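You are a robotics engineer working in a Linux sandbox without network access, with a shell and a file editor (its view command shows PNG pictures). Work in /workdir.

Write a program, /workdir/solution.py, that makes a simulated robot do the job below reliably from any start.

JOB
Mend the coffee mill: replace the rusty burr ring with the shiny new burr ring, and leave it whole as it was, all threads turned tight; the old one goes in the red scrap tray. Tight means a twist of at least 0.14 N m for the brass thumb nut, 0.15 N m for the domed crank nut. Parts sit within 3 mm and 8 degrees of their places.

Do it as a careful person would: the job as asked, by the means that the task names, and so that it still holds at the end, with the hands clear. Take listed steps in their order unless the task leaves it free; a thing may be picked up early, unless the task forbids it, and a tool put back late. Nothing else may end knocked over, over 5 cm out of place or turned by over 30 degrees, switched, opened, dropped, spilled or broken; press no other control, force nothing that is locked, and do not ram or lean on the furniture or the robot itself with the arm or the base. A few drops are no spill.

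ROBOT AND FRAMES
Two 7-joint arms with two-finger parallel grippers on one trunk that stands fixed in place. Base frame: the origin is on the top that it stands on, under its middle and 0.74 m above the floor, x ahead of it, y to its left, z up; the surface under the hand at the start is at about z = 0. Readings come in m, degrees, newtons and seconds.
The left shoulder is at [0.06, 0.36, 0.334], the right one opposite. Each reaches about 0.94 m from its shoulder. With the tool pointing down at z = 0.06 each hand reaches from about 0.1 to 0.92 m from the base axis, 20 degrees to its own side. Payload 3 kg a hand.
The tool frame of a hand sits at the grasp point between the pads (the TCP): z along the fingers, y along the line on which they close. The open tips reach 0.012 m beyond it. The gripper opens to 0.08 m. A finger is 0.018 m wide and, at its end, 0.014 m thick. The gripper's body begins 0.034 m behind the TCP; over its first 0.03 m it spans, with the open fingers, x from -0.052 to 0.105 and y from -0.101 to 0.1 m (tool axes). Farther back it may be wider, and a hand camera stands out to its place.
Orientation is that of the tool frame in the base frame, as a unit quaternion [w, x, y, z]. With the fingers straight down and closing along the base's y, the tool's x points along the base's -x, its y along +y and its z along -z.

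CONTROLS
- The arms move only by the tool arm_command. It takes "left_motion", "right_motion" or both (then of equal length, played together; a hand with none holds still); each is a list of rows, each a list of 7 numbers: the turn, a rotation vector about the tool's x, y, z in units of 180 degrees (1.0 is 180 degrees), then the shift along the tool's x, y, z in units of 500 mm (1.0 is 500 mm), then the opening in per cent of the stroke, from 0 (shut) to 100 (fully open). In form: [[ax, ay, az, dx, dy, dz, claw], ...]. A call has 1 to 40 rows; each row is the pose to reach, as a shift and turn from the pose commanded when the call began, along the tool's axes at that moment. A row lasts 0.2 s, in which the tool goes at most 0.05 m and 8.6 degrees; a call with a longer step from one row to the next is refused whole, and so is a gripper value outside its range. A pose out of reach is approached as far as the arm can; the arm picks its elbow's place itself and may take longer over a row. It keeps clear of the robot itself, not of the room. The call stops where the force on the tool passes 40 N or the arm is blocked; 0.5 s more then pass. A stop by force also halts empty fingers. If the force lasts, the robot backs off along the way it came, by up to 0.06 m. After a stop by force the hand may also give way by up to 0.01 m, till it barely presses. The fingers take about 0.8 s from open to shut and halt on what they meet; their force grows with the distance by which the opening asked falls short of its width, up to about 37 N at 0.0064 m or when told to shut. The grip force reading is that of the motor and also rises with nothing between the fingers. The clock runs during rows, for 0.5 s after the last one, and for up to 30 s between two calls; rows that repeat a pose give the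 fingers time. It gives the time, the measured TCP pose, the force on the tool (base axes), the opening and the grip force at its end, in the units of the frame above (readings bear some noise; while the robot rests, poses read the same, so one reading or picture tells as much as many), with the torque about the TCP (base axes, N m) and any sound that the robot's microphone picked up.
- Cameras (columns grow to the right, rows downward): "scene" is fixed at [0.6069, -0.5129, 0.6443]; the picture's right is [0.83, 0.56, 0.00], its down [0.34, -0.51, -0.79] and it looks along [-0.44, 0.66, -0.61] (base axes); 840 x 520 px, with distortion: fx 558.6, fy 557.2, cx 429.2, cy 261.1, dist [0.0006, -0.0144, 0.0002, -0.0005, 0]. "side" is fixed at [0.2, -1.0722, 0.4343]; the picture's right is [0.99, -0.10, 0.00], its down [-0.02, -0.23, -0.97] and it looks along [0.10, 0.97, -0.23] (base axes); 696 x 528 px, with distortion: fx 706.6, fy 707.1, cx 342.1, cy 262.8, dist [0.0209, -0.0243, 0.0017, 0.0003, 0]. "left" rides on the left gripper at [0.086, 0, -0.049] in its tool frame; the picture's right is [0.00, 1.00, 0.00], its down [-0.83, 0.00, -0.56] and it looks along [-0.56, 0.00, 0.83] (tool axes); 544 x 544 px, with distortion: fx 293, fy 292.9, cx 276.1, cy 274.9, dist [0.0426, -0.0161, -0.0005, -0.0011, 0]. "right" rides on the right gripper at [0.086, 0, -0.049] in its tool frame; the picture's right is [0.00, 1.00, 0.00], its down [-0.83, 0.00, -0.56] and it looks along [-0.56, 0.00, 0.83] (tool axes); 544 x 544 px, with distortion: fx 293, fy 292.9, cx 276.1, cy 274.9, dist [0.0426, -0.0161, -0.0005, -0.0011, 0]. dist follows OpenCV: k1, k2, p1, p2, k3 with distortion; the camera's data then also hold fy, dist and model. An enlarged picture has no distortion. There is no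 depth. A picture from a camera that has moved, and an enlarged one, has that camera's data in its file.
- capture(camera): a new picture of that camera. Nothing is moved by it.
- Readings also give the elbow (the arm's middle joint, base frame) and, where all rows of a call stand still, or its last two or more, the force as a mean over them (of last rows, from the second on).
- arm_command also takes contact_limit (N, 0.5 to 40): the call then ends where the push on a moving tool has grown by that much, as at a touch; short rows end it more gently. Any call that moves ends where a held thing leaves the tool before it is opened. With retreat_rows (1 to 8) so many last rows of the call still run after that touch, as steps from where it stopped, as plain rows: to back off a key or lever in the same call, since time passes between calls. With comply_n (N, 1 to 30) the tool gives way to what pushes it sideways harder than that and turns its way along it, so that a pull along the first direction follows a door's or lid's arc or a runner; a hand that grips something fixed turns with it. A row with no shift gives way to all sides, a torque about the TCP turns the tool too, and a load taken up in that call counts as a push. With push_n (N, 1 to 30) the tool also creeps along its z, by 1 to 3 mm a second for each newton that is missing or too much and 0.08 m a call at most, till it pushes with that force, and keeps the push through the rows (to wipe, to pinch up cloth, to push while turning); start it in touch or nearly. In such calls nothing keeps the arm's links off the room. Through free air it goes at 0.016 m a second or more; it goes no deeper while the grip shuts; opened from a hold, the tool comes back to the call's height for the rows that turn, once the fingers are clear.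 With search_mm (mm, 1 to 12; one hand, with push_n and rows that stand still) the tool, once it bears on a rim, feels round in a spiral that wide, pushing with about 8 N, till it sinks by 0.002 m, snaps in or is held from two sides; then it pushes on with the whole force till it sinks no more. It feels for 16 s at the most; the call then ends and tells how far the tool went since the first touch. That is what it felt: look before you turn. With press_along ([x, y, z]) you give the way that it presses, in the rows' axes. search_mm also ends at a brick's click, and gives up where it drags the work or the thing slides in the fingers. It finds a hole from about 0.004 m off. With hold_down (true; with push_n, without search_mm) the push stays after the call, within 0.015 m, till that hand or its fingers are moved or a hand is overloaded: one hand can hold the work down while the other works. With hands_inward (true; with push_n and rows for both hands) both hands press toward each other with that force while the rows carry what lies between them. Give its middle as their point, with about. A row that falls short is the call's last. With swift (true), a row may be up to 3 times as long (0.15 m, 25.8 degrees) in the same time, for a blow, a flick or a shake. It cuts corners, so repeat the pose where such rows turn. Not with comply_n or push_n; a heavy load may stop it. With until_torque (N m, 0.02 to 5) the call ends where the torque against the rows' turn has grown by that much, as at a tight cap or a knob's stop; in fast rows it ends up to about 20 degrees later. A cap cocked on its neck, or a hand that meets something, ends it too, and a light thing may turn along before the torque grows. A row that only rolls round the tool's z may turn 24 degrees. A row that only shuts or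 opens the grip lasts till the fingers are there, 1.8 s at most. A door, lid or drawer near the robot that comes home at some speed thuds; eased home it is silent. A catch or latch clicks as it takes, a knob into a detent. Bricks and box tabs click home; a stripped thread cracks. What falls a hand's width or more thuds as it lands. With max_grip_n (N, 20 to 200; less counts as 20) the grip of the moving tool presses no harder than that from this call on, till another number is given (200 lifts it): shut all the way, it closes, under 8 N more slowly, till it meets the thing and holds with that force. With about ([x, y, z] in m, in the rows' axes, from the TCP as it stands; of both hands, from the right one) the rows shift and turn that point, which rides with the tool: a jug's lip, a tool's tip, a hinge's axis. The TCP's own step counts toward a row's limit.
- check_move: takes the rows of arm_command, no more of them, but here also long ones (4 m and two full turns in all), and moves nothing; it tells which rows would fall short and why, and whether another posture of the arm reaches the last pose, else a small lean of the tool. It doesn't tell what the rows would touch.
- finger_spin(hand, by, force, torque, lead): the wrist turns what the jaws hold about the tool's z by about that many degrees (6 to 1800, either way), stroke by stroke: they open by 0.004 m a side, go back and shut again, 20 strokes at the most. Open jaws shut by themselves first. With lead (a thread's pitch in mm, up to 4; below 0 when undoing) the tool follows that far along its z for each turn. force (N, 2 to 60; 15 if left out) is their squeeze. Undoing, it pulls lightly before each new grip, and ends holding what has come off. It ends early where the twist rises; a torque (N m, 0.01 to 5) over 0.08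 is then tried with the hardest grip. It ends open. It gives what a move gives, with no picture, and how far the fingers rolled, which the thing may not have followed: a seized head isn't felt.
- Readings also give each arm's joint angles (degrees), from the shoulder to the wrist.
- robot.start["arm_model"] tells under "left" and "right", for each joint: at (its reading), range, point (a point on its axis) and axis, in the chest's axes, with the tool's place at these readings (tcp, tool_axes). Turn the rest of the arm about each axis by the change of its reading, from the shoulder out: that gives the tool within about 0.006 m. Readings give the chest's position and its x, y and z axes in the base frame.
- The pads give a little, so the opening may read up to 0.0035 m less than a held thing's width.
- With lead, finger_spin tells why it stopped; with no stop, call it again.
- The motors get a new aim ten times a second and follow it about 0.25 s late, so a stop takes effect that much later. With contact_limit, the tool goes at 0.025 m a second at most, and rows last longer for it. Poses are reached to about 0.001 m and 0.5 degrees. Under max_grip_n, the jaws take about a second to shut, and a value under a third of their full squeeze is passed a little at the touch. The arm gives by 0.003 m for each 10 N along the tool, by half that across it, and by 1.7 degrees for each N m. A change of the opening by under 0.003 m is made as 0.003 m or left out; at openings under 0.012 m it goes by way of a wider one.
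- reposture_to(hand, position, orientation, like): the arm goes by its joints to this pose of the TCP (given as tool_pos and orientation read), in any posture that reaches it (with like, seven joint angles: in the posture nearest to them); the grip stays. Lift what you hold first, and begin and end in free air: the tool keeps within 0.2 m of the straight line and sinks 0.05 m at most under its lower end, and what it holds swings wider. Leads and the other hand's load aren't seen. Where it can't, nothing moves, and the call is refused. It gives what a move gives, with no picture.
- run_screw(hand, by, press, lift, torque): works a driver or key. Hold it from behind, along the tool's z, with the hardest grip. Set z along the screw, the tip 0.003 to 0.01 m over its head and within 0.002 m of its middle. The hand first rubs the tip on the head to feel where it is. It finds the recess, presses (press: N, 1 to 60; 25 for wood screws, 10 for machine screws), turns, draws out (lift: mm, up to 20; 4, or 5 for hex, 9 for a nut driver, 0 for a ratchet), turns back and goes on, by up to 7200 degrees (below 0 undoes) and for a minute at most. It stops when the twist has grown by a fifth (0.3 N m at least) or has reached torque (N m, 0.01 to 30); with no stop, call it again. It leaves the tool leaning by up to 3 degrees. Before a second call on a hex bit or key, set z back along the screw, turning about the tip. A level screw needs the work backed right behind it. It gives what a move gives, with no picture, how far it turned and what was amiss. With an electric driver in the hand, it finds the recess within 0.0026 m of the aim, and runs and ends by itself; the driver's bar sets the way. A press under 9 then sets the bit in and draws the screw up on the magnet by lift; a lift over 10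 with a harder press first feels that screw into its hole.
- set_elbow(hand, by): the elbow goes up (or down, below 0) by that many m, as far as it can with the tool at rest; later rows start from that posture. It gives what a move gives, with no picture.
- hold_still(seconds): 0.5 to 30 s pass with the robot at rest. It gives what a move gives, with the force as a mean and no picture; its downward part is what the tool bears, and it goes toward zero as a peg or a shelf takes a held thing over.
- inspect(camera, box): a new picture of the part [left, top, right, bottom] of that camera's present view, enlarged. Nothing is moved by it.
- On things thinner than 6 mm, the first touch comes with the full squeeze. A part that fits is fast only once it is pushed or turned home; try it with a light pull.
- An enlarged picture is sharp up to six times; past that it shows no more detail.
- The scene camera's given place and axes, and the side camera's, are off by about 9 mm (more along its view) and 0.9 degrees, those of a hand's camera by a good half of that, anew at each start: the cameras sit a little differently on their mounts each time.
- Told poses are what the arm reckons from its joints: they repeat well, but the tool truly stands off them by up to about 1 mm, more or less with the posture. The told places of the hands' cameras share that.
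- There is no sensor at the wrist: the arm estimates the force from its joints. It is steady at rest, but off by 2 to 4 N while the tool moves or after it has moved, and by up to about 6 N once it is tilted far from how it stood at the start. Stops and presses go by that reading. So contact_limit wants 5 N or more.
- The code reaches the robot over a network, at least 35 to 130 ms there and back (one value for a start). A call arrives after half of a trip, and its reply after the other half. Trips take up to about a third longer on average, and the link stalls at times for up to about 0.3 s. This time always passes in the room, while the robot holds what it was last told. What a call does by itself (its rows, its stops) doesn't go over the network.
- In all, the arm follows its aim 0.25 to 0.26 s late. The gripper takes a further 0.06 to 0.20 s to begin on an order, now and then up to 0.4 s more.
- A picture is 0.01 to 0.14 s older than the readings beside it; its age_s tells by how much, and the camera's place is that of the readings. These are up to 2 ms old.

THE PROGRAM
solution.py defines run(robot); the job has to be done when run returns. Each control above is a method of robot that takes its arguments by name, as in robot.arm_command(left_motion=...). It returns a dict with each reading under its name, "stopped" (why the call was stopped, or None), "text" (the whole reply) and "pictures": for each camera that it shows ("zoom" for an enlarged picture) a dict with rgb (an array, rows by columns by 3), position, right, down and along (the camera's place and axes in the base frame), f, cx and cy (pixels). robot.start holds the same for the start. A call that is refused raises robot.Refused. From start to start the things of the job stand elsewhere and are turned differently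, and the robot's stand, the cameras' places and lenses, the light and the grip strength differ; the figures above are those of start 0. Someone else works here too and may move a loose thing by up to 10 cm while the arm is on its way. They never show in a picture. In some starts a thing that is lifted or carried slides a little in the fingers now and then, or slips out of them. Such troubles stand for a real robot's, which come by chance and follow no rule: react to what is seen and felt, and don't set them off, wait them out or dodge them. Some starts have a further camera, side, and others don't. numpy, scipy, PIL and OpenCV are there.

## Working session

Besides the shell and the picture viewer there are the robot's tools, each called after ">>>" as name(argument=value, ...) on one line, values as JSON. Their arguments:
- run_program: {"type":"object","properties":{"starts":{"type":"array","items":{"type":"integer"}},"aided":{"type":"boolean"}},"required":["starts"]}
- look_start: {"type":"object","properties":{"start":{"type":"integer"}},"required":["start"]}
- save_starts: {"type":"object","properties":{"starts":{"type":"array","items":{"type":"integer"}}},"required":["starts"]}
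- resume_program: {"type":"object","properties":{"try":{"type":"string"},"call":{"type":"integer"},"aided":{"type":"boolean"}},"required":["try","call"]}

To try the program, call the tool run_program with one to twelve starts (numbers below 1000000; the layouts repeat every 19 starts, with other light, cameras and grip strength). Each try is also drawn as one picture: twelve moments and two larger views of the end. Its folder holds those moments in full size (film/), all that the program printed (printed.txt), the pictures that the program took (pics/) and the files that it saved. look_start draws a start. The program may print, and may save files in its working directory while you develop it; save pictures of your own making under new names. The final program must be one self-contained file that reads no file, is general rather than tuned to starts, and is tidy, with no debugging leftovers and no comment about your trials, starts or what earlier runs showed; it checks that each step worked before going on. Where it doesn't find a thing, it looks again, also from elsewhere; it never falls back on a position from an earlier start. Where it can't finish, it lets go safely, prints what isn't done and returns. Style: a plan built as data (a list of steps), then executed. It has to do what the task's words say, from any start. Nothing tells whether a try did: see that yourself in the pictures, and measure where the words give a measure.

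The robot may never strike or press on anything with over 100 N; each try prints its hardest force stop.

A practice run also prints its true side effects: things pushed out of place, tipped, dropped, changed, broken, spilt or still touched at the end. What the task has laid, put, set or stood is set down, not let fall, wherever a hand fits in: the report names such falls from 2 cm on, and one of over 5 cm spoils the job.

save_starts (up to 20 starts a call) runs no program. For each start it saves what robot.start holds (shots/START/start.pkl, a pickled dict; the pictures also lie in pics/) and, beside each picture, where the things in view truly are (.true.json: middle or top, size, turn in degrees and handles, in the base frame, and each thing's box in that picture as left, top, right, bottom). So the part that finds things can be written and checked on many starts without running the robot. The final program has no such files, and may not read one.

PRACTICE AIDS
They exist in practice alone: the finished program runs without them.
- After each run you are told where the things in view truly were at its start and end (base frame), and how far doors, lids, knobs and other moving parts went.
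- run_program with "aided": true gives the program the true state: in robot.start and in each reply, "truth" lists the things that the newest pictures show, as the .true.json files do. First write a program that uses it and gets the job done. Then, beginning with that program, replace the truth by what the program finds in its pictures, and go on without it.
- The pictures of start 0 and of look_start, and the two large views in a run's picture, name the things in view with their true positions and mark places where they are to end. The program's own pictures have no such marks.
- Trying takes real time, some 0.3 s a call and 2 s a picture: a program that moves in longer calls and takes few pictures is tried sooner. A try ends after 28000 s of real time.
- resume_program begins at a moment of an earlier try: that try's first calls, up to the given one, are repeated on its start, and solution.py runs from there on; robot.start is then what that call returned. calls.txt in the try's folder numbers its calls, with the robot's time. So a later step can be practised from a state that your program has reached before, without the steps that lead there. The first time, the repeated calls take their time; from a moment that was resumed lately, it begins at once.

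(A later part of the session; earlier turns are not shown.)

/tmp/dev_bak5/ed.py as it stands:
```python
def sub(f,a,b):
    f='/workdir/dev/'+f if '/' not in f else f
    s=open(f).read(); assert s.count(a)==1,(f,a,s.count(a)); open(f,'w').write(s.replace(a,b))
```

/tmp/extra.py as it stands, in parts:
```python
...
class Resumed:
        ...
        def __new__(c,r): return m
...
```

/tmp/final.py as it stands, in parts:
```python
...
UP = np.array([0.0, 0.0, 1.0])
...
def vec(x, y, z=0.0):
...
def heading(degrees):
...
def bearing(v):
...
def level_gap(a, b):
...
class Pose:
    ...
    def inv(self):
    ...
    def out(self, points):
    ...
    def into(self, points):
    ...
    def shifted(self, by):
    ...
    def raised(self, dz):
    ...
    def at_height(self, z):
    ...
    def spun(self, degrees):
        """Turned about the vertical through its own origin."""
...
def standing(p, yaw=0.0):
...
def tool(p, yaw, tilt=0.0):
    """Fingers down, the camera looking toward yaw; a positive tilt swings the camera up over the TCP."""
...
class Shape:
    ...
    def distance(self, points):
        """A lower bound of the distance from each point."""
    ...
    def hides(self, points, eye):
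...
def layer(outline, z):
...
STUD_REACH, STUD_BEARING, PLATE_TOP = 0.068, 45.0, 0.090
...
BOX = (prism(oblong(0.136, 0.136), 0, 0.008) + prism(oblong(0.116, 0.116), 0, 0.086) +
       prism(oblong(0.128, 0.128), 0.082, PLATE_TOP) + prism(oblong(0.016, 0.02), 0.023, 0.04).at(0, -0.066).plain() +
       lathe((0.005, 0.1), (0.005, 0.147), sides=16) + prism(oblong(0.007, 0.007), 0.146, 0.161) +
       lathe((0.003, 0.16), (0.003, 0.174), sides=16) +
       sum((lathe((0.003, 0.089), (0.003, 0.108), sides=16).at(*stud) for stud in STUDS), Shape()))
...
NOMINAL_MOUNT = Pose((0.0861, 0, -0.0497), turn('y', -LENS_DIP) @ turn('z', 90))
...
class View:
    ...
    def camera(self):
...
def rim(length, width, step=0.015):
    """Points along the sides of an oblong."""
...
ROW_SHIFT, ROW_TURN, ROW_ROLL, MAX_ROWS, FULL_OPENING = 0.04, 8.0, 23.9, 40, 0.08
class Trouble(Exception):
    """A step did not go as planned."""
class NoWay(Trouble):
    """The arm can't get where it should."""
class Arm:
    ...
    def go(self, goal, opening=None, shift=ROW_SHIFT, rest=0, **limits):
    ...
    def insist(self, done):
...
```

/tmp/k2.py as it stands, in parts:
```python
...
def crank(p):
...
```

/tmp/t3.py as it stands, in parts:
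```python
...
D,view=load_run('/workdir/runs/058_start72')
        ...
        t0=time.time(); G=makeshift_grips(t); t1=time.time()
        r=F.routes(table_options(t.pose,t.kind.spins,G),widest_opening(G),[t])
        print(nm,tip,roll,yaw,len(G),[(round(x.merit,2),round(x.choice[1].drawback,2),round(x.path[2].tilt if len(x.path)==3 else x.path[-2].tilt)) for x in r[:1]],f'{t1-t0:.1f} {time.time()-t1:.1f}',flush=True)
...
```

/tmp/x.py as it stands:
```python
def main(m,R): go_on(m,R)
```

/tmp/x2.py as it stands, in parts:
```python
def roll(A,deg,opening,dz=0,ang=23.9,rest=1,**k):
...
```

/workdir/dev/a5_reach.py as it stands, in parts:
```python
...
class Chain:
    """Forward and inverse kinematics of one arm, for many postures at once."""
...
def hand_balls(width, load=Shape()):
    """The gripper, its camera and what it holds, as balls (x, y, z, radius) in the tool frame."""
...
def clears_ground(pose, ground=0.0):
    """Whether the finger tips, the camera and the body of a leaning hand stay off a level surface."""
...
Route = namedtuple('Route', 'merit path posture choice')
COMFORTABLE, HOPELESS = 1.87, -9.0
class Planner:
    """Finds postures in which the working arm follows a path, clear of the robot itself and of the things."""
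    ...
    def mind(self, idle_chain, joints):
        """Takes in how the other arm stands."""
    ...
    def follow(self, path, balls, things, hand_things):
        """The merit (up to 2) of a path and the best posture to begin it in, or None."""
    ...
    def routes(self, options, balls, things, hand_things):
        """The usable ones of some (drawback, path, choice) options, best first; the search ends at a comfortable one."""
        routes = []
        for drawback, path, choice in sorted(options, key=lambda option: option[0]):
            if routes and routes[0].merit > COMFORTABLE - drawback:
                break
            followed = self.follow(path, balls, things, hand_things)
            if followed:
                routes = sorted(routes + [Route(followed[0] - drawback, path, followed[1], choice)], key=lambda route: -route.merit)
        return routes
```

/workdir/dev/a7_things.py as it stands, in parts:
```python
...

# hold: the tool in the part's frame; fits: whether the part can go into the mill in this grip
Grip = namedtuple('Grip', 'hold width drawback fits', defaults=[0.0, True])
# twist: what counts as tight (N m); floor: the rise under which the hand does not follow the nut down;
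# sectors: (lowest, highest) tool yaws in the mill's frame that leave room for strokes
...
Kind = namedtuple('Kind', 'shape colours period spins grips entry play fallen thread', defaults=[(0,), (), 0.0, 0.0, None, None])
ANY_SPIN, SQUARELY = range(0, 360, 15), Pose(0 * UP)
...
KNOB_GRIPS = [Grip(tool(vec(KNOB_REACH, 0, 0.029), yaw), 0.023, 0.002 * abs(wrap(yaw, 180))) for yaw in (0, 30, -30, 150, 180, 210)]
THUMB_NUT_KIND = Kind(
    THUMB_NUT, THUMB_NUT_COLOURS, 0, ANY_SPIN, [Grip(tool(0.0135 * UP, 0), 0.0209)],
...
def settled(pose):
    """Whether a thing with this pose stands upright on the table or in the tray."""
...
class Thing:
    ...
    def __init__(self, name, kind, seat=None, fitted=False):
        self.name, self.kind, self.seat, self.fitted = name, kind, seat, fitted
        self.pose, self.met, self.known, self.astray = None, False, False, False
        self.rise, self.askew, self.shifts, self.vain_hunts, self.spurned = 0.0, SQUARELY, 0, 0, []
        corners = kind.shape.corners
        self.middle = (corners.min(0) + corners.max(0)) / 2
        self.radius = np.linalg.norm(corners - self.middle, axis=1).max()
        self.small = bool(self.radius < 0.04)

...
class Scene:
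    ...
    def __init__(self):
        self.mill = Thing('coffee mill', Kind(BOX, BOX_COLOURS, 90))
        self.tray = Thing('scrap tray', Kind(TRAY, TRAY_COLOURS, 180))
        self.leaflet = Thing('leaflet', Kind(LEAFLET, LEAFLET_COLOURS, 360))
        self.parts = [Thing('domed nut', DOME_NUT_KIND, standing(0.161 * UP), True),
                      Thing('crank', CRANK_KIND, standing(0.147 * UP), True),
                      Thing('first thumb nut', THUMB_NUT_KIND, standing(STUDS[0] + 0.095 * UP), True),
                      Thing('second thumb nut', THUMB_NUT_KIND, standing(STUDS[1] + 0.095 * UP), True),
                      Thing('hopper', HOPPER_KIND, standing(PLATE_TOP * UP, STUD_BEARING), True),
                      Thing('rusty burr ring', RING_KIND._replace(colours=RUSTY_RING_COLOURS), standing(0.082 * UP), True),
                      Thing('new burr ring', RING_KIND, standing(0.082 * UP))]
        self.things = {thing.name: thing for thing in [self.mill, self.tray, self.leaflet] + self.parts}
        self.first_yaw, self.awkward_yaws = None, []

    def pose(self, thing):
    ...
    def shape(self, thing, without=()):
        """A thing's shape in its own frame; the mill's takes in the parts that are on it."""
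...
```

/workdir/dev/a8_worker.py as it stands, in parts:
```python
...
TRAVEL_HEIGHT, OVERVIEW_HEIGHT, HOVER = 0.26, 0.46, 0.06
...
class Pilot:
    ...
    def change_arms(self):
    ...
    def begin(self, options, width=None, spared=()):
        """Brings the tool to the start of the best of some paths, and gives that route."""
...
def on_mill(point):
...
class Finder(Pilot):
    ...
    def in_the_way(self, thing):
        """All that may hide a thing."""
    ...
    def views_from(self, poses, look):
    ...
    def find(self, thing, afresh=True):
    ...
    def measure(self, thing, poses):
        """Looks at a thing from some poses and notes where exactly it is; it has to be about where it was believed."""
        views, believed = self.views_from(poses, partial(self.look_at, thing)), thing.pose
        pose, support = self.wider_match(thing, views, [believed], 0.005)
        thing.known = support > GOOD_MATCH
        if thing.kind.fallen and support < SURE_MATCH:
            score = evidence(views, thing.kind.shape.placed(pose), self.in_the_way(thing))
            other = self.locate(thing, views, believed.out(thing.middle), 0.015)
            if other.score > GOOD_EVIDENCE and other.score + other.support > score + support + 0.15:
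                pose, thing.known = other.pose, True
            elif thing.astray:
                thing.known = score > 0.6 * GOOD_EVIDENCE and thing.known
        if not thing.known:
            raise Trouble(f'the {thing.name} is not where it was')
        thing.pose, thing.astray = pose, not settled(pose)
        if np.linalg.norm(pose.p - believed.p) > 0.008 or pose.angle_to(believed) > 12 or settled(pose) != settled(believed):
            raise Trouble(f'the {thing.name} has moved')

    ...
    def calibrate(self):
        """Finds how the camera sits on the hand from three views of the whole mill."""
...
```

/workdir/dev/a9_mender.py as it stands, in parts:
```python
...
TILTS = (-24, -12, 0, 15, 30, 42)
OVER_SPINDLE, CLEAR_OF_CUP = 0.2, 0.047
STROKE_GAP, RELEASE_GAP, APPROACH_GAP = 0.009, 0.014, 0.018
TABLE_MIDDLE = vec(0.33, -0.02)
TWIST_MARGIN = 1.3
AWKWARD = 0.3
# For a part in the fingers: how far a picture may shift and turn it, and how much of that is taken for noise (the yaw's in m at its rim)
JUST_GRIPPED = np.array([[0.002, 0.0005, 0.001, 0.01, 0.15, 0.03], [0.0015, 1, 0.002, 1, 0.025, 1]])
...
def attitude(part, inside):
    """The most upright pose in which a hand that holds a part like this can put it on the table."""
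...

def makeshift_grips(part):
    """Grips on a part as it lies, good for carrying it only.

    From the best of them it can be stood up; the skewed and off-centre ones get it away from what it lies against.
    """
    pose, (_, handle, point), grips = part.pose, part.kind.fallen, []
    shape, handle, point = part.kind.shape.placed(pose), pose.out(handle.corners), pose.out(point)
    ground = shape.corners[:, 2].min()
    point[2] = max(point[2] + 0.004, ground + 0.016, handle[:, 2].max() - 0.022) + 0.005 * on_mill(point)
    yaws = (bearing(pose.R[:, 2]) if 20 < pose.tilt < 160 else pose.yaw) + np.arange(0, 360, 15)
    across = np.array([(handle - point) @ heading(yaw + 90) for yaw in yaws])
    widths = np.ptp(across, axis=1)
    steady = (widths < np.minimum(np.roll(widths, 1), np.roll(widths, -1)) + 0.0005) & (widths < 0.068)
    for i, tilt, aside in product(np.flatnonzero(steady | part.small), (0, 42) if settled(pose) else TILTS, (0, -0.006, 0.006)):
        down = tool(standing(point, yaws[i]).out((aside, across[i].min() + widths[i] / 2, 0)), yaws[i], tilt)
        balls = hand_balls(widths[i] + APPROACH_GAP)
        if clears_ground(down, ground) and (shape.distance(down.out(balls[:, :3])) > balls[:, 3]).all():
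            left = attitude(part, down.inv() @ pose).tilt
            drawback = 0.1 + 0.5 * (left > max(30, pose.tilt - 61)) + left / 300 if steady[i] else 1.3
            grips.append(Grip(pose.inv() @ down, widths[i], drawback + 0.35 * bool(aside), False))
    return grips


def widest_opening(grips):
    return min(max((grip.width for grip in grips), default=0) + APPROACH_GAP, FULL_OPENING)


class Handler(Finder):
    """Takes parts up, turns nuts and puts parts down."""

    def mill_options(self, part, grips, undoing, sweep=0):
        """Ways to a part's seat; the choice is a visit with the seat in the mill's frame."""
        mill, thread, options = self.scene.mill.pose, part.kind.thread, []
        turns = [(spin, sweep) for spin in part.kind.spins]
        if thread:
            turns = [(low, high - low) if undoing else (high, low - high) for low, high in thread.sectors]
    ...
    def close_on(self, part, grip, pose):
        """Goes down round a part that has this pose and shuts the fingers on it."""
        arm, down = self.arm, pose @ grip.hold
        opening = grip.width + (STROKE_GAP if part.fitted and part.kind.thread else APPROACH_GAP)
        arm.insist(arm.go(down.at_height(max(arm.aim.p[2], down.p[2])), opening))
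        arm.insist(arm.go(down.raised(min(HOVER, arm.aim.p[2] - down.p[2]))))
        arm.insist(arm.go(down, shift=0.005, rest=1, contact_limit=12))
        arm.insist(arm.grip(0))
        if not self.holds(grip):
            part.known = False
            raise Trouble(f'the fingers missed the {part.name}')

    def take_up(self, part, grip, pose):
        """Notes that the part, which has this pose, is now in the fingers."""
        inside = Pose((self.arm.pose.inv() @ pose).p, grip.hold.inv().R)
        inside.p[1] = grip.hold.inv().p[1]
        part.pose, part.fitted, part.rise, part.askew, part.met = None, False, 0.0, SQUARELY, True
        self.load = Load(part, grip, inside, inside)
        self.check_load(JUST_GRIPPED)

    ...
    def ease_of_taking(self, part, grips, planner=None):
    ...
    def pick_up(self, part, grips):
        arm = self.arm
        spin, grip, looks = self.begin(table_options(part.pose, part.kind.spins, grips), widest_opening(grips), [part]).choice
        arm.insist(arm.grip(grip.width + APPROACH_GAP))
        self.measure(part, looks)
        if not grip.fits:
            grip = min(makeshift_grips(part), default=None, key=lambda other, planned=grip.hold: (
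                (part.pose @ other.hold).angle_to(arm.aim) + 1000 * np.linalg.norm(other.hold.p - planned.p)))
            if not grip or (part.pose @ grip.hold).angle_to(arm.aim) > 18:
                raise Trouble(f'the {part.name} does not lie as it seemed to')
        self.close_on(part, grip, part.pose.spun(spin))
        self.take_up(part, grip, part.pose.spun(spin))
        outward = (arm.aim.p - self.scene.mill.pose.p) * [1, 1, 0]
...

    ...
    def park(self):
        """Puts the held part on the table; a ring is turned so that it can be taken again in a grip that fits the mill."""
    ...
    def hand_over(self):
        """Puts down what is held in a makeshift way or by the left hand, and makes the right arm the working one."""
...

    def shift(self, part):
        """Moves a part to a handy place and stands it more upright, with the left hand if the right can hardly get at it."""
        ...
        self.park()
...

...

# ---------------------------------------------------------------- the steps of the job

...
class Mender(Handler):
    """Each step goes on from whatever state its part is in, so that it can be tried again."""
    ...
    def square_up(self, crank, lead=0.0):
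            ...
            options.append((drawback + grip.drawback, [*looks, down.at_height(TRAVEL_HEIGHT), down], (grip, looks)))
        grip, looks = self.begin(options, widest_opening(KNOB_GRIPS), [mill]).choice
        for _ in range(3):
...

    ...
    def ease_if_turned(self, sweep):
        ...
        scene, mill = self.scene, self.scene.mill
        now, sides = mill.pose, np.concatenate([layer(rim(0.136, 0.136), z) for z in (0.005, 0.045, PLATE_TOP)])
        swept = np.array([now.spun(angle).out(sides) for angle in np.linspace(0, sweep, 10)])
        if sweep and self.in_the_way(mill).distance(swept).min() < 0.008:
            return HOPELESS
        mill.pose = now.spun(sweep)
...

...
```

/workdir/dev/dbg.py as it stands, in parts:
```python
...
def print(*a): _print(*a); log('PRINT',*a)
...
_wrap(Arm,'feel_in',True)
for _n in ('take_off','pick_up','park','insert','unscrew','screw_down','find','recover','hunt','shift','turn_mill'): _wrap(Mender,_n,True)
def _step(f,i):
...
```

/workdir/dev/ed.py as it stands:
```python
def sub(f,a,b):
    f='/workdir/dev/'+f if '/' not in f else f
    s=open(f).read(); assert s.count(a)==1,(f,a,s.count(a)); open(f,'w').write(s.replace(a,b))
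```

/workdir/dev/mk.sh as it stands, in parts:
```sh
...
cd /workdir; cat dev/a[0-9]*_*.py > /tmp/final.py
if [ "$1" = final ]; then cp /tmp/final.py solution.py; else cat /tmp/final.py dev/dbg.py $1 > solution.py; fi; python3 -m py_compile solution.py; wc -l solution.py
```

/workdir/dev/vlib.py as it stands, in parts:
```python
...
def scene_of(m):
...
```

View /tmp/m.png

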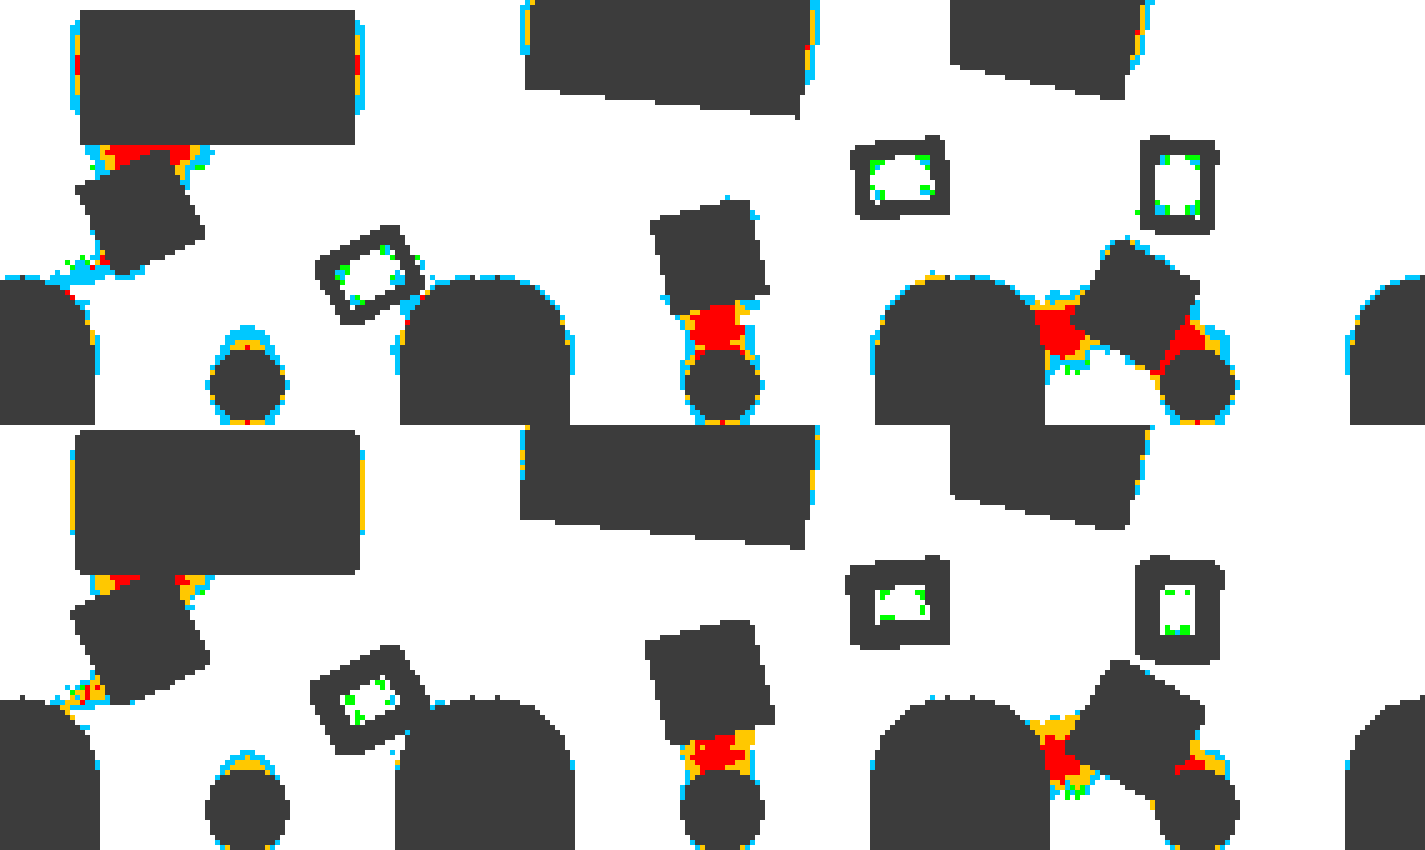

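```bash
cd /workdir; grep -n "turn_mill\|STEP\|PRINT\|ease_if_turned  0\|best_match coffee" runs/060_start81/log.txt | sed -n 1,200p | grep -B3 -A3 "turn_mill" | cut -c1-190; sed -n '/STEP turn_back/,/STEP refit crank/p' runs/060_start81/log.txt | cut -c1-230 | head -60
```

```text
115:  =best_match coffee mill (0.1293,0.1013,0.0000|-23.5,0.0) ([81, 83], 0.62) was (0.1296,0.1014,0.0000|-23.4,0.0)
146:STEP lay_aside first thumb nut call 102 t186.6
147:  =ease_if_turned  0 0.81
160:  turn_mill  
167:  =best_match coffee mill (0.1294,0.1016,0.0000|-23.5,0.0) ([108, 110], 0.77) was (0.1293,0.1013,0.0000|-23.5,0.0)
183:  =best_match coffee mill (0.1281,0.1012,0.0000|-74.7,0.0) ([124], 0.76) was (0.1294,0.1016,0.0000|-67.2,0.0)
184:  =ease_if_turned  0 1.48
--
654:  =best_match coffee mill (0.1299,0.1011,0.0000|-75.3,0.0) ([440, 442], 0.63) was (0.1297,0.1007,0.0000|-75.3,0.0)
707:  =best_match coffee mill (0.1284,0.1004,0.0000|-75.1,0.0) ([473, 475], 0.68) was (0.1299,0.1011,0.0000|-75.3,0.0)
709:STEP turn_back  call 476 t1003.9
710:  turn_mill  
717:  =best_match coffee mill (0.1282,0.1000,0.0000|-75.1,0.0) ([482, 484], 0.75) was (0.1284,0.1004,0.0000|-75.1,0.0)
725:PRINT stand the mill as it stood : the right arm was stopped: stopped in row 9 (right hand): the force on the tool passed its limit at 40 N (the readings are from after the stop); the co
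736:  =best_match coffee mill (0.1282,0.0987,0.0000|-50.0,0.0) ([499], 0.79) was (0.1282,0.1000,0.0000|-59.1,0.0)
737:STEP turn_back  call 499 t1034.4
738:  turn_mill  
744:  =best_match coffee mill (0.1282,0.0990,0.0000|-50.0,0.0) ([504, 506], 0.73) was (0.1282,0.0987,0.0000|-50.0,0.0)
761:  =best_match coffee mill (0.1284,0.0988,0.0000|-29.3,0.0) ([520], 0.78) was (0.1282,0.0990,0.0000|-24.3,0.0)
762:STEP refit crank call 520 t1056.6
STEP turn_back  call 476 t1003.9
  turn_mill  
  travel  merit 1.99 to (0.1284,0.1004,0.2600|-135.1,180.0) end (0.1284,0.1004,0.2600|-133.4,180.0) q[ 80.  -9.   2. 140.   0.  49.  36.]
    #477 t1006.9 Rarm5 p[0.1294, 0.0997, 0.4406] F[-2.9, -1.8, -1.5] Tz-0.08 w0.0296 g0.1 J[-3, 66, 122, 116, -53, 104, -132]  
    #478 t1011.9 Rrep0 p[0.1797, 0.0393, 0.4398] F[-1.7, -1.3, -0.1] Tz-0.11 w0.0296 g0.1 J[74, -26, 0, 129, 0, 77, 28]  
    #479 t1013.5 Rarm5 p[0.1286, 0.1002, 0.2597] F[-1.5, 0.4, -2.0] Tz0.04 w0.0296 g0.1 J[74, -8, 7, 140, 1, 49, 36]  
    #481 t1014.5 Rarm2 p[0.1288, 0.1002, 0.26] F[-2.2, 0.7, -2.1] Tz0.03 w0.0296 g0.1 J[74, -9, 7, 140, 2, 49, 36]  
    #483 t1015.9 Rarm4 p[0.1285, 0.1007, 0.2597] F[-1.7, -0.6, 0.0] Tz-0.09 w0.0296 g0.1 J[68, -9, 13, 140, 2, 49, 95]  
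  =best_match coffee mill (0.1282,0.1000,0.0000|-75.1,0.0) ([482, 484], 0.75) was (0.1284,0.1004,0.0000|-75.1,0.0)
    #485 t1017.4 Rarm1 p[0.128, 0.1003, 0.2446] F[-2.0, 1.1, -0.5] Tz-0.16 w0.0296 g0.0 J[68, -7, 14, 141, 2, 46, 95]  
    #486 t1018.5 Rarm1 p[0.1279, 0.1002, 0.2446] F[-1.9, 1.2, -0.3] Tz-0.15 w0.08 g0.0 J[68, -7, 14, 141, 2, 46, 95]  
    #487 t1019.3 Rarm1 p[0.1279, 0.1002, 0.205] F[-2.2, -1.5, -1.2] Tz0.12 w0.08 g0.0 J[68, -3, 14, 143, 1, 40, 96]  
    #488 t1022.4 Rarm13 p[0.128, 0.1, 0.145] F[-2.2, -0.8, -0.4] Tz0.14 w0.08 g0.0 J[67, 6, 14, 144, -3, 31, 99]  
    #489 t1023.9 Rarm1 p[0.1283, 0.1004, 0.1451] F[0.6, 1.8, -0.1] Tz0.14 w0.0616 g44.6 J[67, 6, 14, 144, -3, 31, 99]  
    #490 t1026.1 Rarm16 p[0.1281, 0.0995, 0.1451] F[-1.5, 0.4, 0.9] Tz-0.15 w0.0616 g44.6 J[65, 5, 16, 144, -3, 31, 72] stopped in row 9 (right hand): the force on the tool passed its limit at 40 N (the readings are from after the
        T box[([0.128, 0.099, 0.087], -50.0, 0)] new[([0.128, 0.099, 0.093], -50.0, 0)] hopper[([0.128, 0.1, 0.118], -5.0, 0)] thumb[([0.196, 0.093, 0.103], 160.0, 0), ([0.061, 0.105, 0.103], -163.0, 0)]
PRINT stand the mill as it stood : the right arm was stopped: stopped in row 9 (right hand): the force on the tool passed its limit at 40 N (the readings are from after the stop); the commanded pose is now the measured one
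  recover  
    #491 t1027.6 Rarm1 p[0.1281, 0.0995, 0.1451] F[-1.2, 0.0, 0.3] Tz-0.02 w0.0708 g0.0 J[65, 5, 16, 144, -3, 31, 72]  
    #492 t1029.1 Rarm5 p[0.1282, 0.0992, 0.1655] F[-4.7, 1.1, -1.0] Tz-0.1 w0.0708 g0.1 J[64, 2, 17, 144, -1, 34, 71]  
    #493 t1030.0 Rarm2 p[0.1279, 0.0997, 0.2449] F[-1.4, 0.4, -0.6] Tz-0.05 w0.0708 g0.0 J[64, -8, 18, 141, 3, 46, 68]  
    #494 t1030.8 Rarm1 p[0.1279, 0.0991, 0.2599] F[-2.2, -1.5, -1.8] Tz-0.04 w0.0708 g0.0 J[64, -9, 17, 140, 4, 49, 68]  
  find coffee mill 
  travel  merit 1.96 to (0.1873,0.1105,0.4600|-170.0,158.0) end (0.1873,0.1105,0.4600|-170.0,158.0) q[ 65.  -6.   2. 107.  18.  92.  56.]
    #495 t1032.7 Rrep0 p[0.1871, 0.1104, 0.4603] F[-0.5, 1.2, -1.1] Tz-0.13 w0.0708 g0.0 J[58, -7, 9, 107, 19, 92, 55]  
    #496 t1033.4 Rarm1 p[0.1871, 0.1104, 0.46] F[-0.6, 1.5, -1.1] Tz-0.12 w0.0708 g0.0 J[58, -6, 9, 107, 19, 92, 55]  
    #498 t1034.4 Rarm1 p[0.1868, 0.1105, 0.4598] F[-1.3, 0.7, -1.1] Tz-0.12 w0.0796 g0.1 J[58, -7, 9, 107, 19, 92, 55]  
  =best_match coffee mill (0.1282,0.0987,0.0000|-50.0,0.0) ([499], 0.79) was (0.1282,0.1000,0.0000|-59.1,0.0)
STEP turn_back  call 499 t1034.4
  turn_mill  
  travel  merit 1.99 to (0.1282,0.0987,0.2600|-125.0,180.0) end (0.1282,0.0987,0.2600|-148.4,180.0) q[ 79.  -9.   2. 140.   0.  49.  26.]
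    #500 t1036.7 Rrep0 p[0.1279, 0.0984, 0.2598] F[-2.9, -1.8, -0.1] Tz0.05 w0.0796 g0.0 J[78, -9, 3, 140, 1, 49, 26]  
    #501 t1037.4 Rarm1 p[0.1278, 0.0985, 0.2597] F[-2.8, -2.0, -0.1] Tz0.02 w0.0796 g0.1 J[78, -9, 3, 140, 1, 49, 26]  
    #503 t1038.4 Rarm2 p[0.1278, 0.0985, 0.2597] F[-3.0, -1.9, 0.2] Tz0.04 w0.0796 g0.1 J[78, -9, 3, 140, 1, 49, 26]  
    #505 t1039.8 Rarm4 p[0.128, 0.0986, 0.2605] F[-1.9, 0.1, -1.4] Tz0.21 w0.0796 g0.0 J[72, -9, 9, 140, 2, 49, 85]  
  =best_match coffee mill (0.1282,0.0990,0.0000|-50.0,0.0) ([504, 506], 0.73) was (0.1282,0.0987,0.0000|-50.0,0.0)
    #507 t1041.4 Rarm1 p[0.1281, 0.0989, 0.2437] F[-3.8, -0.8, 1.3] Tz0.14 w0.0796 g0.0 J[72, -7, 10, 141, 2, 46, 85]  
    #508 t1042.1 Rarm1 p[0.128, 0.0988, 0.2439] F[-3.4, -0.8, 1.0] Tz0.14 w0.0796 g0.1 J[72, -7, 10, 141, 2, 46, 85]  
    #509 t1043.0 Rarm1 p[0.128, 0.0992, 0.2047] F[-2.6, 2.0, -0.8] Tz0.12 w0.0796 g0.1 J[72, -3, 10, 143, 0, 40, 86]  
    #510 t1046.2 Rarm13 p[0.1281, 0.0995, 0.1446] F[-3.0, 1.3, 1.2] Tz-0.04 w0.0796 g0.2 J[71, 5, 10, 144, -2, 30, 88]  
    #511 t1047.8 Rarm1 p[0.1281, 0.0995, 0.1447] F[-2.3, 0.9, 1.3] Tz-0.12 w0.0636 g44.7 J[71, 5, 10, 144, -2, 30, 88]  
    #512 t1050.3 Rarm10 p[0.1281, 0.0989, 0.1439] F[-3.4, -1.2, 1.0] Tz-0.41 w0.0616 g44.7 J[68, 6, 13, 144, -3, 30, 53]  
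        T box[([0.129, 0.099, 0.087], -29.0, 0)] new[([0.128, 0.099, 0.093], -30.0, 0)] hopper[([0.129, 0.099, 0.118], 15.0, 0)] thumb[([0.194, 0.117, 0.103], -180.0, 0), ([0.063, 0.08, 0.103], -142.0, 0)]
    #513 t1051.3 Rarm1 p[0.1282, 0.0991, 0.1449] F[-2.4, 0.0, -0.6] Tz0.03 w0.0796 g0.0 J[68, 5, 14, 144, -2, 30, 52]  
        T new[([0.128, 0.099, 0.093], -29.0, 0)] hopper[([0.129, 0.099, 0.118], 16.0, 0)]
  find coffee mill 
  travel  merit 1.96 to (0.1873,0.1095,0.4600|-170.0,158.0) end (0.1873,0.1095,0.4600|-170.0,158.0) q[ 65.  -7.   2. 107.  18.  92.  56.]
    #514 t1052.5 Rarm3 p[0.1279, 0.0984, 0.2441] F[-3.0, 2.8, -1.2] Tz0.05 w0.0796 g0.0 J[74, -8, 8, 141, 1, 46, 49]  
    #515 t1053.2 Rarm1 p[0.1281, 0.0986, 0.26] F[-2.5, 0.3, -1.3] Tz-0.01 w0.0796 g0.1 J[73, -9, 8, 140, 2, 49, 48]  
    #516 t1055.1 Rrep0 p[0.187, 0.109, 0.4603] F[-0.9, -0.9, -1.7] Tz-0.15 w0.0796 g0.1 J[65, -7, 2, 107, 19, 92, 56]  
    #517 t1055.8 Rarm1 p[0.1872, 0.1091, 0.46] F[-1.1, -1.0, -1.7] Tz-0.17 w0.0796 g0.1 J[65, -7, 2, 107, 19, 92, 56]  
    #519 t1056.6 Rarm1 p[0.1872, 0.1091, 0.46] F[-1.3, -0.7, -1.6] Tz-0.15 w0.0796 g0.1 J[65, -7, 2, 107, 19, 92, 56]  
  =best_match coffee mill (0.1284,0.0988,0.0000|-29.3,0.0) ([520], 0.78) was (0.1282,0.0990,0.0000|-24.3,0.0)
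STEP refit crank call 520 t1056.6
```

```bash
cd /workdir; python3 - <<'EOF'
exec(open('/workdir/dev/ed.py').read())
f='dev/a5_reach.py'
sub(f,'''        routes = []
        for drawback, path, choice in sorted(options, key=lambda option: option[0]):
            if routes and routes[0].merit > COMFORTABLE - drawback:
                break
            followed = self.follow(path, balls, things, hand_things)
            if followed:
                routes = sorted(routes + [Route(followed[0] - drawback, path, followed[1], choice)], key=lambda route: -route.merit)
        return routes
''','''        routes, barred = [], {}
        for drawback, path, choice in sorted(options, key=lambda option: option[0]):
            if routes and routes[0].merit > COMFORTABLE - drawback:
                break
            lowest = min(path, key=lambda pose: pose.p[2])
            followed = not barred.get(lowest) and self.follow(path, balls, things, hand_things)
            if followed:
                routes = sorted(routes + [Route(followed[0] - drawback, path, followed[1], choice)], key=lambda route: -route.merit)
            elif lowest not in barred:
                barred[lowest] = not self.follow([lowest], balls, things, hand_things)
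        return routes
''')
f='dev/a7_things.py'
sub(f,'''# hold: the tool in the part's frame; fits: whether the part can go into the mill in this grip
Grip = namedtuple('Grip', 'hold width drawback fits', defaults=[0.0, True])
''','''# hold: the tool in the part's frame; fits: whether the part can go into the mill in this grip;
# slide: how far the closing fingers push the part along the tool's y
Grip = namedtuple('Grip', 'hold width drawback fits slide', defaults=[0.0, True, 0.0])
''')
sub(f,'''THUMB_NUT_KIND = Kind(''','''SPINDLE_GRIPS = [Grip(tool(0.175 * UP, yaw), 0.005) for yaw in range(0, 360, 45)]
THUMB_NUT_KIND = Kind(''')
sub(f,'''        self.rise, self.askew, self.shifts, self.vain_hunts, self.spurned = 0.0, SQUARELY, 0, 0, []
''','''        self.rise, self.askew, self.spurned = 0.0, SQUARELY, []
        self.shifts, self.vain_shifts, self.vain_hunts = 0, 0, 0
''')
sub(f,'''        self.first_yaw, self.awkward_yaws = None, []
''','''        self.first_yaw, self.awkward_yaws, self.vacated = None, [], None
''')
f='dev/a9_mender.py'
sub(f,'''STROKE_GAP, RELEASE_GAP, APPROACH_GAP = 0.009, 0.014, 0.018
''','''STROKE_GAP, RELEASE_GAP, APPROACH_GAP = 0.009, 0.014, 0.018
SWEEP_ROOM = FULL_OPENING - 0.012
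''')
sub(f,'''AWKWARD = 0.3
''','''AWKWARD, POOR = 0.3, -0.7
''')
sub(f,'''def makeshift_grips(part):
    """Grips on a part as it lies, good for carrying it only.

    From the best of them it can be stood up; the skewed and off-centre ones get it away from what it lies against.
    """''','''def makeshift_grips(part, sweeping=False):
    """Grips on a part as it lies, good for carrying it only.

    From the best of them it can be stood up; the skewed and off-centre ones get it away from what it lies against.
    In a sweeping grip the fingers come wide open, and one of them brings the part to the other.
    """''')
s=open(f).read()
a=s.index("    steady = (widths <"); b=s.index("class Handler(Finder)")
s=s[:a]+'''    steady = widths < np.minimum(np.roll(widths, 1), np.roll(widths, -1)) + 0.0005
    for i, tilt, ahead, side in product(np.flatnonzero((steady | part.small) & (widths < SWEEP_ROOM)),
                                        (0, 42) if settled(pose) else TILTS, (0, -0.006, 0.006), (-1, 1) if sweeping else (0,)):
        slide = side * (SWEEP_ROOM - widths[i]) / 2
        down = tool(standing(point, yaws[i]).out((ahead, across[i].min() + widths[i] / 2 + slide, 0)), yaws[i], tilt)
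        grip = Grip(pose.inv() @ down, widths[i], 1.3, False, slide)
        balls = hand_balls(opening_for(grip))
        if clears_ground(down, ground) and (shape.distance(down.out(balls[:, :3])) > balls[:, 3]).all():
            left = attitude(part, grip.hold.inv()).tilt
            drawback = 0.1 + 0.5 * (left > max(30, pose.tilt - 61)) + left / 300 if steady[i] else 1.3
            grips.append(grip._replace(drawback=drawback + 0.35 * bool(ahead) + 0.2 * sweeping))
    return grips


def opening_for(*grips):
    """How wide the fingers come for the widest of some grips."""
    return min(max((grip.width + 2 * abs(grip.slide) for grip in grips), default=0) + APPROACH_GAP, FULL_OPENING)


'''+s[b:]
s=s.replace("widest_opening(grips)","opening_for(*grips)").replace("widest_opening(KNOB_GRIPS)","opening_for(*KNOB_GRIPS)")
open(f,'w').write(s)
sub(f,"Grip(pose.inv() @ down, widths[i], 1.3, False, slide)","Grip(pose.inv() @ down, widths[i], fits=False, slide=slide)")
sub(f,'''        opening = grip.width + (STROKE_GAP if part.fitted and part.kind.thread else APPROACH_GAP)
''','''        opening = grip.width + STROKE_GAP if part.fitted and part.kind.thread else opening_for(grip)
''')
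sub(f,"        inside.p[1] = grip.hold.inv().p[1]\n","        inside.p[1] = grip.hold.inv().p[1] + grip.slide\n")
sub(f,'''        arm.insist(arm.grip(grip.width + APPROACH_GAP))
        self.measure(part, looks)
''','''        arm.insist(arm.grip(opening_for(grip)))
        self.measure(part, looks)
''')
sub(f,"grip = min(makeshift_grips(part), default=None","grip = min(makeshift_grips(part, bool(grip.slide)), default=None")
sub(f,'''            arm.insist(arm.grip(grip.width + APPROACH_GAP))
        raise Trouble(f'the {crank.name} does not stay square')''','''            arm.insist(arm.grip(opening_for(grip)))
        raise Trouble(f'the {crank.name} does not stay square')''')
s=open(f).read()
a=s.index("    def shift(self, part):"); b=s.index("# ---------------------------------------------------------------- the steps of the job")
s=s[:a]+'''    # ---- parts that are hard to get at

    def mill_room(self, poses):
        """How near the mill comes to anything else in these poses."""
        return self.in_the_way(self.scene.mill).distance(np.array([pose.out(MILL_SIDES) for pose in poses])).min()

    def carry_mill(self, choices):
        """Lifts the mill a little by its spindle, and moves it by the best of some (drawback, shift) choices."""
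        arm, mill, options = self.arm, self.scene.mill, []
        for (drawback, shift), grip in product(choices, SPINDLE_GRIPS):
            down = mill.pose @ grip.hold
            top = down.at_height(TRAVEL_HEIGHT)
            options.append((drawback, [top, down, down.shifted(shift), top.shifted(shift)], (grip, shift)))
        _, path, _, (grip, shift) = self.begin(options, opening_for(*SPINDLE_GRIPS), [mill])
        self.measure(mill, path[:1])
        self.close_on(mill, grip, mill.pose)
        held, self.way_out = arm.aim, []
        done = arm.go(held.raised(0.007), shift=0.002) and arm.go(arm.aim.shifted(shift), shift=0.005, contact_limit=12)
        arm.go(arm.aim.at_height(held.p[2]), shift=0.002, rest=1)
        mill.pose, mill.known = mill.pose.shifted((arm.pose.p - held.p) * [1, 1, 0]), False
        arm.insist(arm.grip(opening_for(grip)) and done)
        self.find(mill)

    def make_way(self, part):
        """Moves the mill off a part that is wedged beside it; tells whether there was anything to gain by that."""
        scene, mill, middle = self.scene, self.scene.mill, part.pose.out([part.middle])
        gap, choices = BOX.distance(mill.pose.into(middle))[0], []
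        for way, reach in product(range(0, 360, 30), (0.05, 0.09)):
            steps = [mill.pose.shifted(share * reach * heading(way)) for share in (0.25, 0.5, 0.75, 1)]
            gain = BOX.distance(steps[-1].into(middle))[0] - gap
            choices += [(1 - 10 * gain, reach * heading(way))] * bool(gain > 0.03 and self.mill_room(steps) > 0.005)
        if gap > 0.11 or on_mill(middle[0]) or scene.vacated is not None or not choices:
            return False
        scene.vacated = mill.pose.p
        self.carry_mill(choices)
        return True

    def put_mill_back(self):
        scene = self.scene
        if scene.vacated is not None and level_gap(scene.vacated, scene.mill.pose.p) > 0.02:
            self.carry_mill([(0, scene.vacated - scene.mill.pose.p)])
        scene.vacated = None

    def takings(self, part):
        """Ways (ease, arm, grips) to get hold of a part as it lies, best first; the search ends at a handy one."""
        takings = []
        for sweeping in (False, True):
            grips = makeshift_grips(part, sweeping)
            grips += [grip._replace(drawback=0) for grip in part.kind.grips if settled(part.pose) and not sweeping]
            for arm, planner, drawback in ((self.right, self.planner, 0), (self.left, Planner(self.left.chain), 0.15)):
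                if not takings or takings[0][0] <= AWKWARD:
                    ease = self.ease_of_taking(part, grips, planner)
                    takings = sorted(takings + [(ease - drawback, arm, grips)] * bool(ease > HOPELESS), key=lambda way: -way[0])
        return takings

    def shift(self, part):
        """Moves a part to a handy place and stands it more upright; after a vain try it goes about that in another way."""
        takings = self.takings(part)
        if (not takings or takings[0][0] < (AWKWARD if part.vain_shifts > 1 else POOR)) and self.make_way(part):
            return self.find(part)
        if not takings:
            part.known = False
            raise NoWay(f'no hand can get at the {part.name}')
        _, arm, grips = takings[part.vain_shifts % len(takings)]
        part.shifts, part.vain_shifts = part.shifts + 1, part.vain_shifts + 1
        if arm is self.left:
            self.change_arms()
            if arm.mount is NOMINAL_MOUNT:
                self.calibrate()
        self.pick_up(part, grips)
        part.vain_shifts = 0
        self.park()
        self.hand_over()
        self.put_mill_back()

    def fetch(self, part, grips):
        """Takes a part in one of these grips from wherever and however it lies, unless it turns out to be on the mill."""
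        for _ in range(6):
            if not part.known:
                self.find(part)
            if part.fitted:
                return self.put_mill_back()
            ready = settled(part.pose) and self.scene.vacated is None
            if ready and self.ease_of_taking(part, grips) > (AWKWARD if part.shifts < 3 else HOPELESS):
                return self.pick_up(part, grips)
            self.shift(part)
        raise Trouble(f'the {part.name} can not be taken')


'''+s[b:]
open(f,'w').write(s)
sub(f,'''        now, sides = mill.pose, np.concatenate([layer(rim(0.136, 0.136), z) for z in (0.005, 0.045, PLATE_TOP)])
        swept = np.array([now.spun(angle).out(sides) for angle in np.linspace(0, sweep, 10)])
        if sweep and self.in_the_way(mill).distance(swept).min() < 0.008:
''','''        now = mill.pose
        if sweep and self.mill_room([now.spun(angle) for angle in np.linspace(0, sweep, 10)]) < 0.008:
''')
sub(f,'''TABLE_MIDDLE = vec(0.33, -0.02)
''','''TABLE_MIDDLE = vec(0.33, -0.02)
MILL_SIDES = np.concatenate([layer(rim(0.136, 0.136), z) for z in (0.005, 0.045, PLATE_TOP)])
''')
sub('dev/a8_worker.py','''        views, believed = self.views_from(poses, partial(self.look_at, thing)), thing.pose
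''','''        views, believed = self.views_from(poses, partial(self.look_at, thing)), thing.pose
        if thing.small and all(self.in_the_way(thing).hides(believed.out([thing.middle]), view.camera.p)[0] for view in views):
            return
''')
sub('dev/dbg.py',"'turn_mill')","'turn_mill','carry_mill')")
EOF
grep -n "widest_opening" -r dev/*.py; sed -i 's/widest_opening(G)/opening_for(*G)/g' /tmp/t1.py /tmp/t3.py
cat > /tmp/t7.py <<'EOF'
import os,sys
os.environ['OMP_NUM_THREADS']='1'
exec(open('/workdir/dev/vlib.py').read())
def setup(run,call):
    ST=pickle.load(open(f'/workdir/runs/{run}/state_{call}.pkl','rb'))
    F=Mender.__new__(Mender); F.scene=scene_of(dict(state=ST['things'])); F.load=None
    class A: pass
    F.right,F.left=A(),A(); F.right.side,F.left.side='right','left'; F.right.chain,F.left.chain=Chain(ST['model'],'right'),Chain(ST['model'],'left'); F.arm=F.right
    F.planner=Planner(F.right.chain); away=abs(bearing(F.left.chain.shoulder-F.scene.mill.pose.p)); F.planner.mind(F.left.chain,np.radians([-np.clip(away,100,160),25,0,50,0,95,0]))
    return F
if __name__=='__main__':
  for run,call,nm in (('060_start79',510,'domed nut'),('060_start80',284,'new burr ring')):
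    F=setup(run,call); t=F.scene.things[nm]; t0=time.time()
    print([(round(e,2),a.side,len(g)) for e,a,g in F.takings(t)],time.time()-t0)
    F.carry_mill=lambda ch:print(sorted([(round(d,2),s.round(3).tolist()) for d,s in ch])) or setattr(F.scene.mill,'pose',F.scene.mill.pose.shifted(min(ch,key=lambda c:c[0])[1]))
    print(F.make_way(t)); t0=time.time()
    print([(round(e,2),a.side,len(g)) for e,a,g in F.takings(t)],time.time()-t0)
EOF
python3 /tmp/t7.py
```

```text
[(np.float64(0.45), 'right', 288)] 3.489433526992798
False
[(np.float64(0.45), 'right', 288)] 3.6771206855773926
[] 4.068018913269043
[(np.float64(0.33), [0.045, 0.078, 0.0]), (np.float64(0.36), [0.078, -0.045, 0.0]), (np.float64(0.51), [0.043, 0.025, 0.0]), (np.float64(0.56), [0.05, 0.0, 0.0]), (np.float64(0.63), [0.0, 0.09, 0.0]), (np.float64(0.63), [0.025, 0.043, 0.0]), (np.float64(0.68), [0.043, -0.025, 0.0])]
True
[(np.float64(0.27), 'left', 288), (np.float64(-0.43), 'right', 288)] 5.045268297195435
```

```bash
cd /workdir; python3 - <<'EOF'
exec(open('/workdir/dev/ed.py').read())
f='dev/a7_things.py'
sub(f,"self.first_yaw, self.awkward_yaws, self.vacated = None, [], None\n","""self.first_yaw, self.awkward_yaws, self.mill_carried = None, [], np.zeros(3)

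    @property
    def mill_aside(self):
        \"\"\"Whether the mill has been carried off its place.\"\"\"
        return np.linalg.norm(self.mill_carried) > 0.02
""")
f='dev/a9_mender.py'
sub(f,'''        mill.pose, mill.known = mill.pose.shifted((arm.pose.p - held.p) * [1, 1, 0]), False
''','''        moved = (arm.pose.p - held.p) * [1, 1, 0]
        mill.pose, mill.known, self.scene.mill_carried = mill.pose.shifted(moved), False, self.scene.mill_carried + moved
''')
sub(f,'''        scene, mill, middle = self.scene, self.scene.mill, part.pose.out([part.middle])
''','''        mill, middle = self.scene.mill, part.pose.out([part.middle])
''')
sub(f,'''or scene.vacated is not None or not choices:
            return False
        scene.vacated = mill.pose.p
''','''or self.scene.mill_aside or not choices:
            return False
''')
sub(f,'''        scene = self.scene
        if scene.vacated is not None and level_gap(scene.vacated, scene.mill.pose.p) > 0.02:
            self.carry_mill([(0, scene.vacated - scene.mill.pose.p)])
        scene.vacated = None
''','''        if self.scene.mill_aside:
            self.carry_mill([(0, -self.scene.mill_carried)])
''')
sub(f,"settled(part.pose) and self.scene.vacated is None","settled(part.pose) and not self.scene.mill_aside")
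EOF
echo 'def main(m,R): go_on(m,R,None,_STATE["step"]+1)' > /tmp/x.py; python3 dev/res.py 060_start80 284 /tmp/x.py
```

```text
2124 solution.py
```

>>> resume_program(try="060_start80", call=284, aided=true)

```text
start 80: the program ran to its end; ended at 867 s after 125 calls; force stops 0; side effects: none; picture: runs/061_start80/film.png
truly, at the start (base frame, m): coffee mill box middle [0.206, 0.02, 0.087], turned -76.0 degrees; grounds drawer middle [0.19, 0.016, 0.031], turned -76.0 degrees; shiny new burr ring middle [0.089, -0.128, 0.011], turned -68.0 degrees; copper hopper middle [0.206, 0.02, 0.118], turned -31.0 degrees; mill crank middle [0.216, -0.019, 0.166], turned -76.0 degrees; brass thumb nut middle [0.264, -0.015, 0.103], turned -76.0 degrees; brass thumb nut middle [0.148, 0.055, 0.103], turned -76.0 degrees; domed crank nut middle [0.206, 0.02, 0.171], turned -76.0 degrees; scrap top [0.331, -0.286, 0.004], turned -84.0 degrees; leaflet middle [0.554, 0.088, 0.133], turned -98.0 degrees; red scrap tray middle [0.331, -0.286, 0.011], turned -84.0 degrees
truly, at the end (base frame, m): coffee mill box middle [0.203, 0.02, 0.087], turned -76.0 degrees; grounds drawer middle [0.188, 0.016, 0.031], turned -76.0 degrees; shiny new burr ring middle [0.204, 0.019, 0.093], turned 104.0 degrees; copper hopper middle [0.473, -0.44, 0.028], turned 30.0 degrees; mill crank middle [0.473, -0.259, 0.019], turned 60.0 degrees; brass thumb nut middle [0.352, 0.1, 0.008], turned -93.0 degrees; brass thumb nut middle [0.279, 0.209, 0.008], turned 173.0 degrees; domed crank nut middle [0.34, 0.172, 0.01], turned -130.0 degrees; rusty burr ring middle [0.33, -0.286, 0.015], turned -180.0 degrees; scrap top [0.331, -0.286, 0.004], turned -84.0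 degrees; leaflet middle [0.554, 0.088, 0.133], turned -98.0 degrees
The mill is mended.
```

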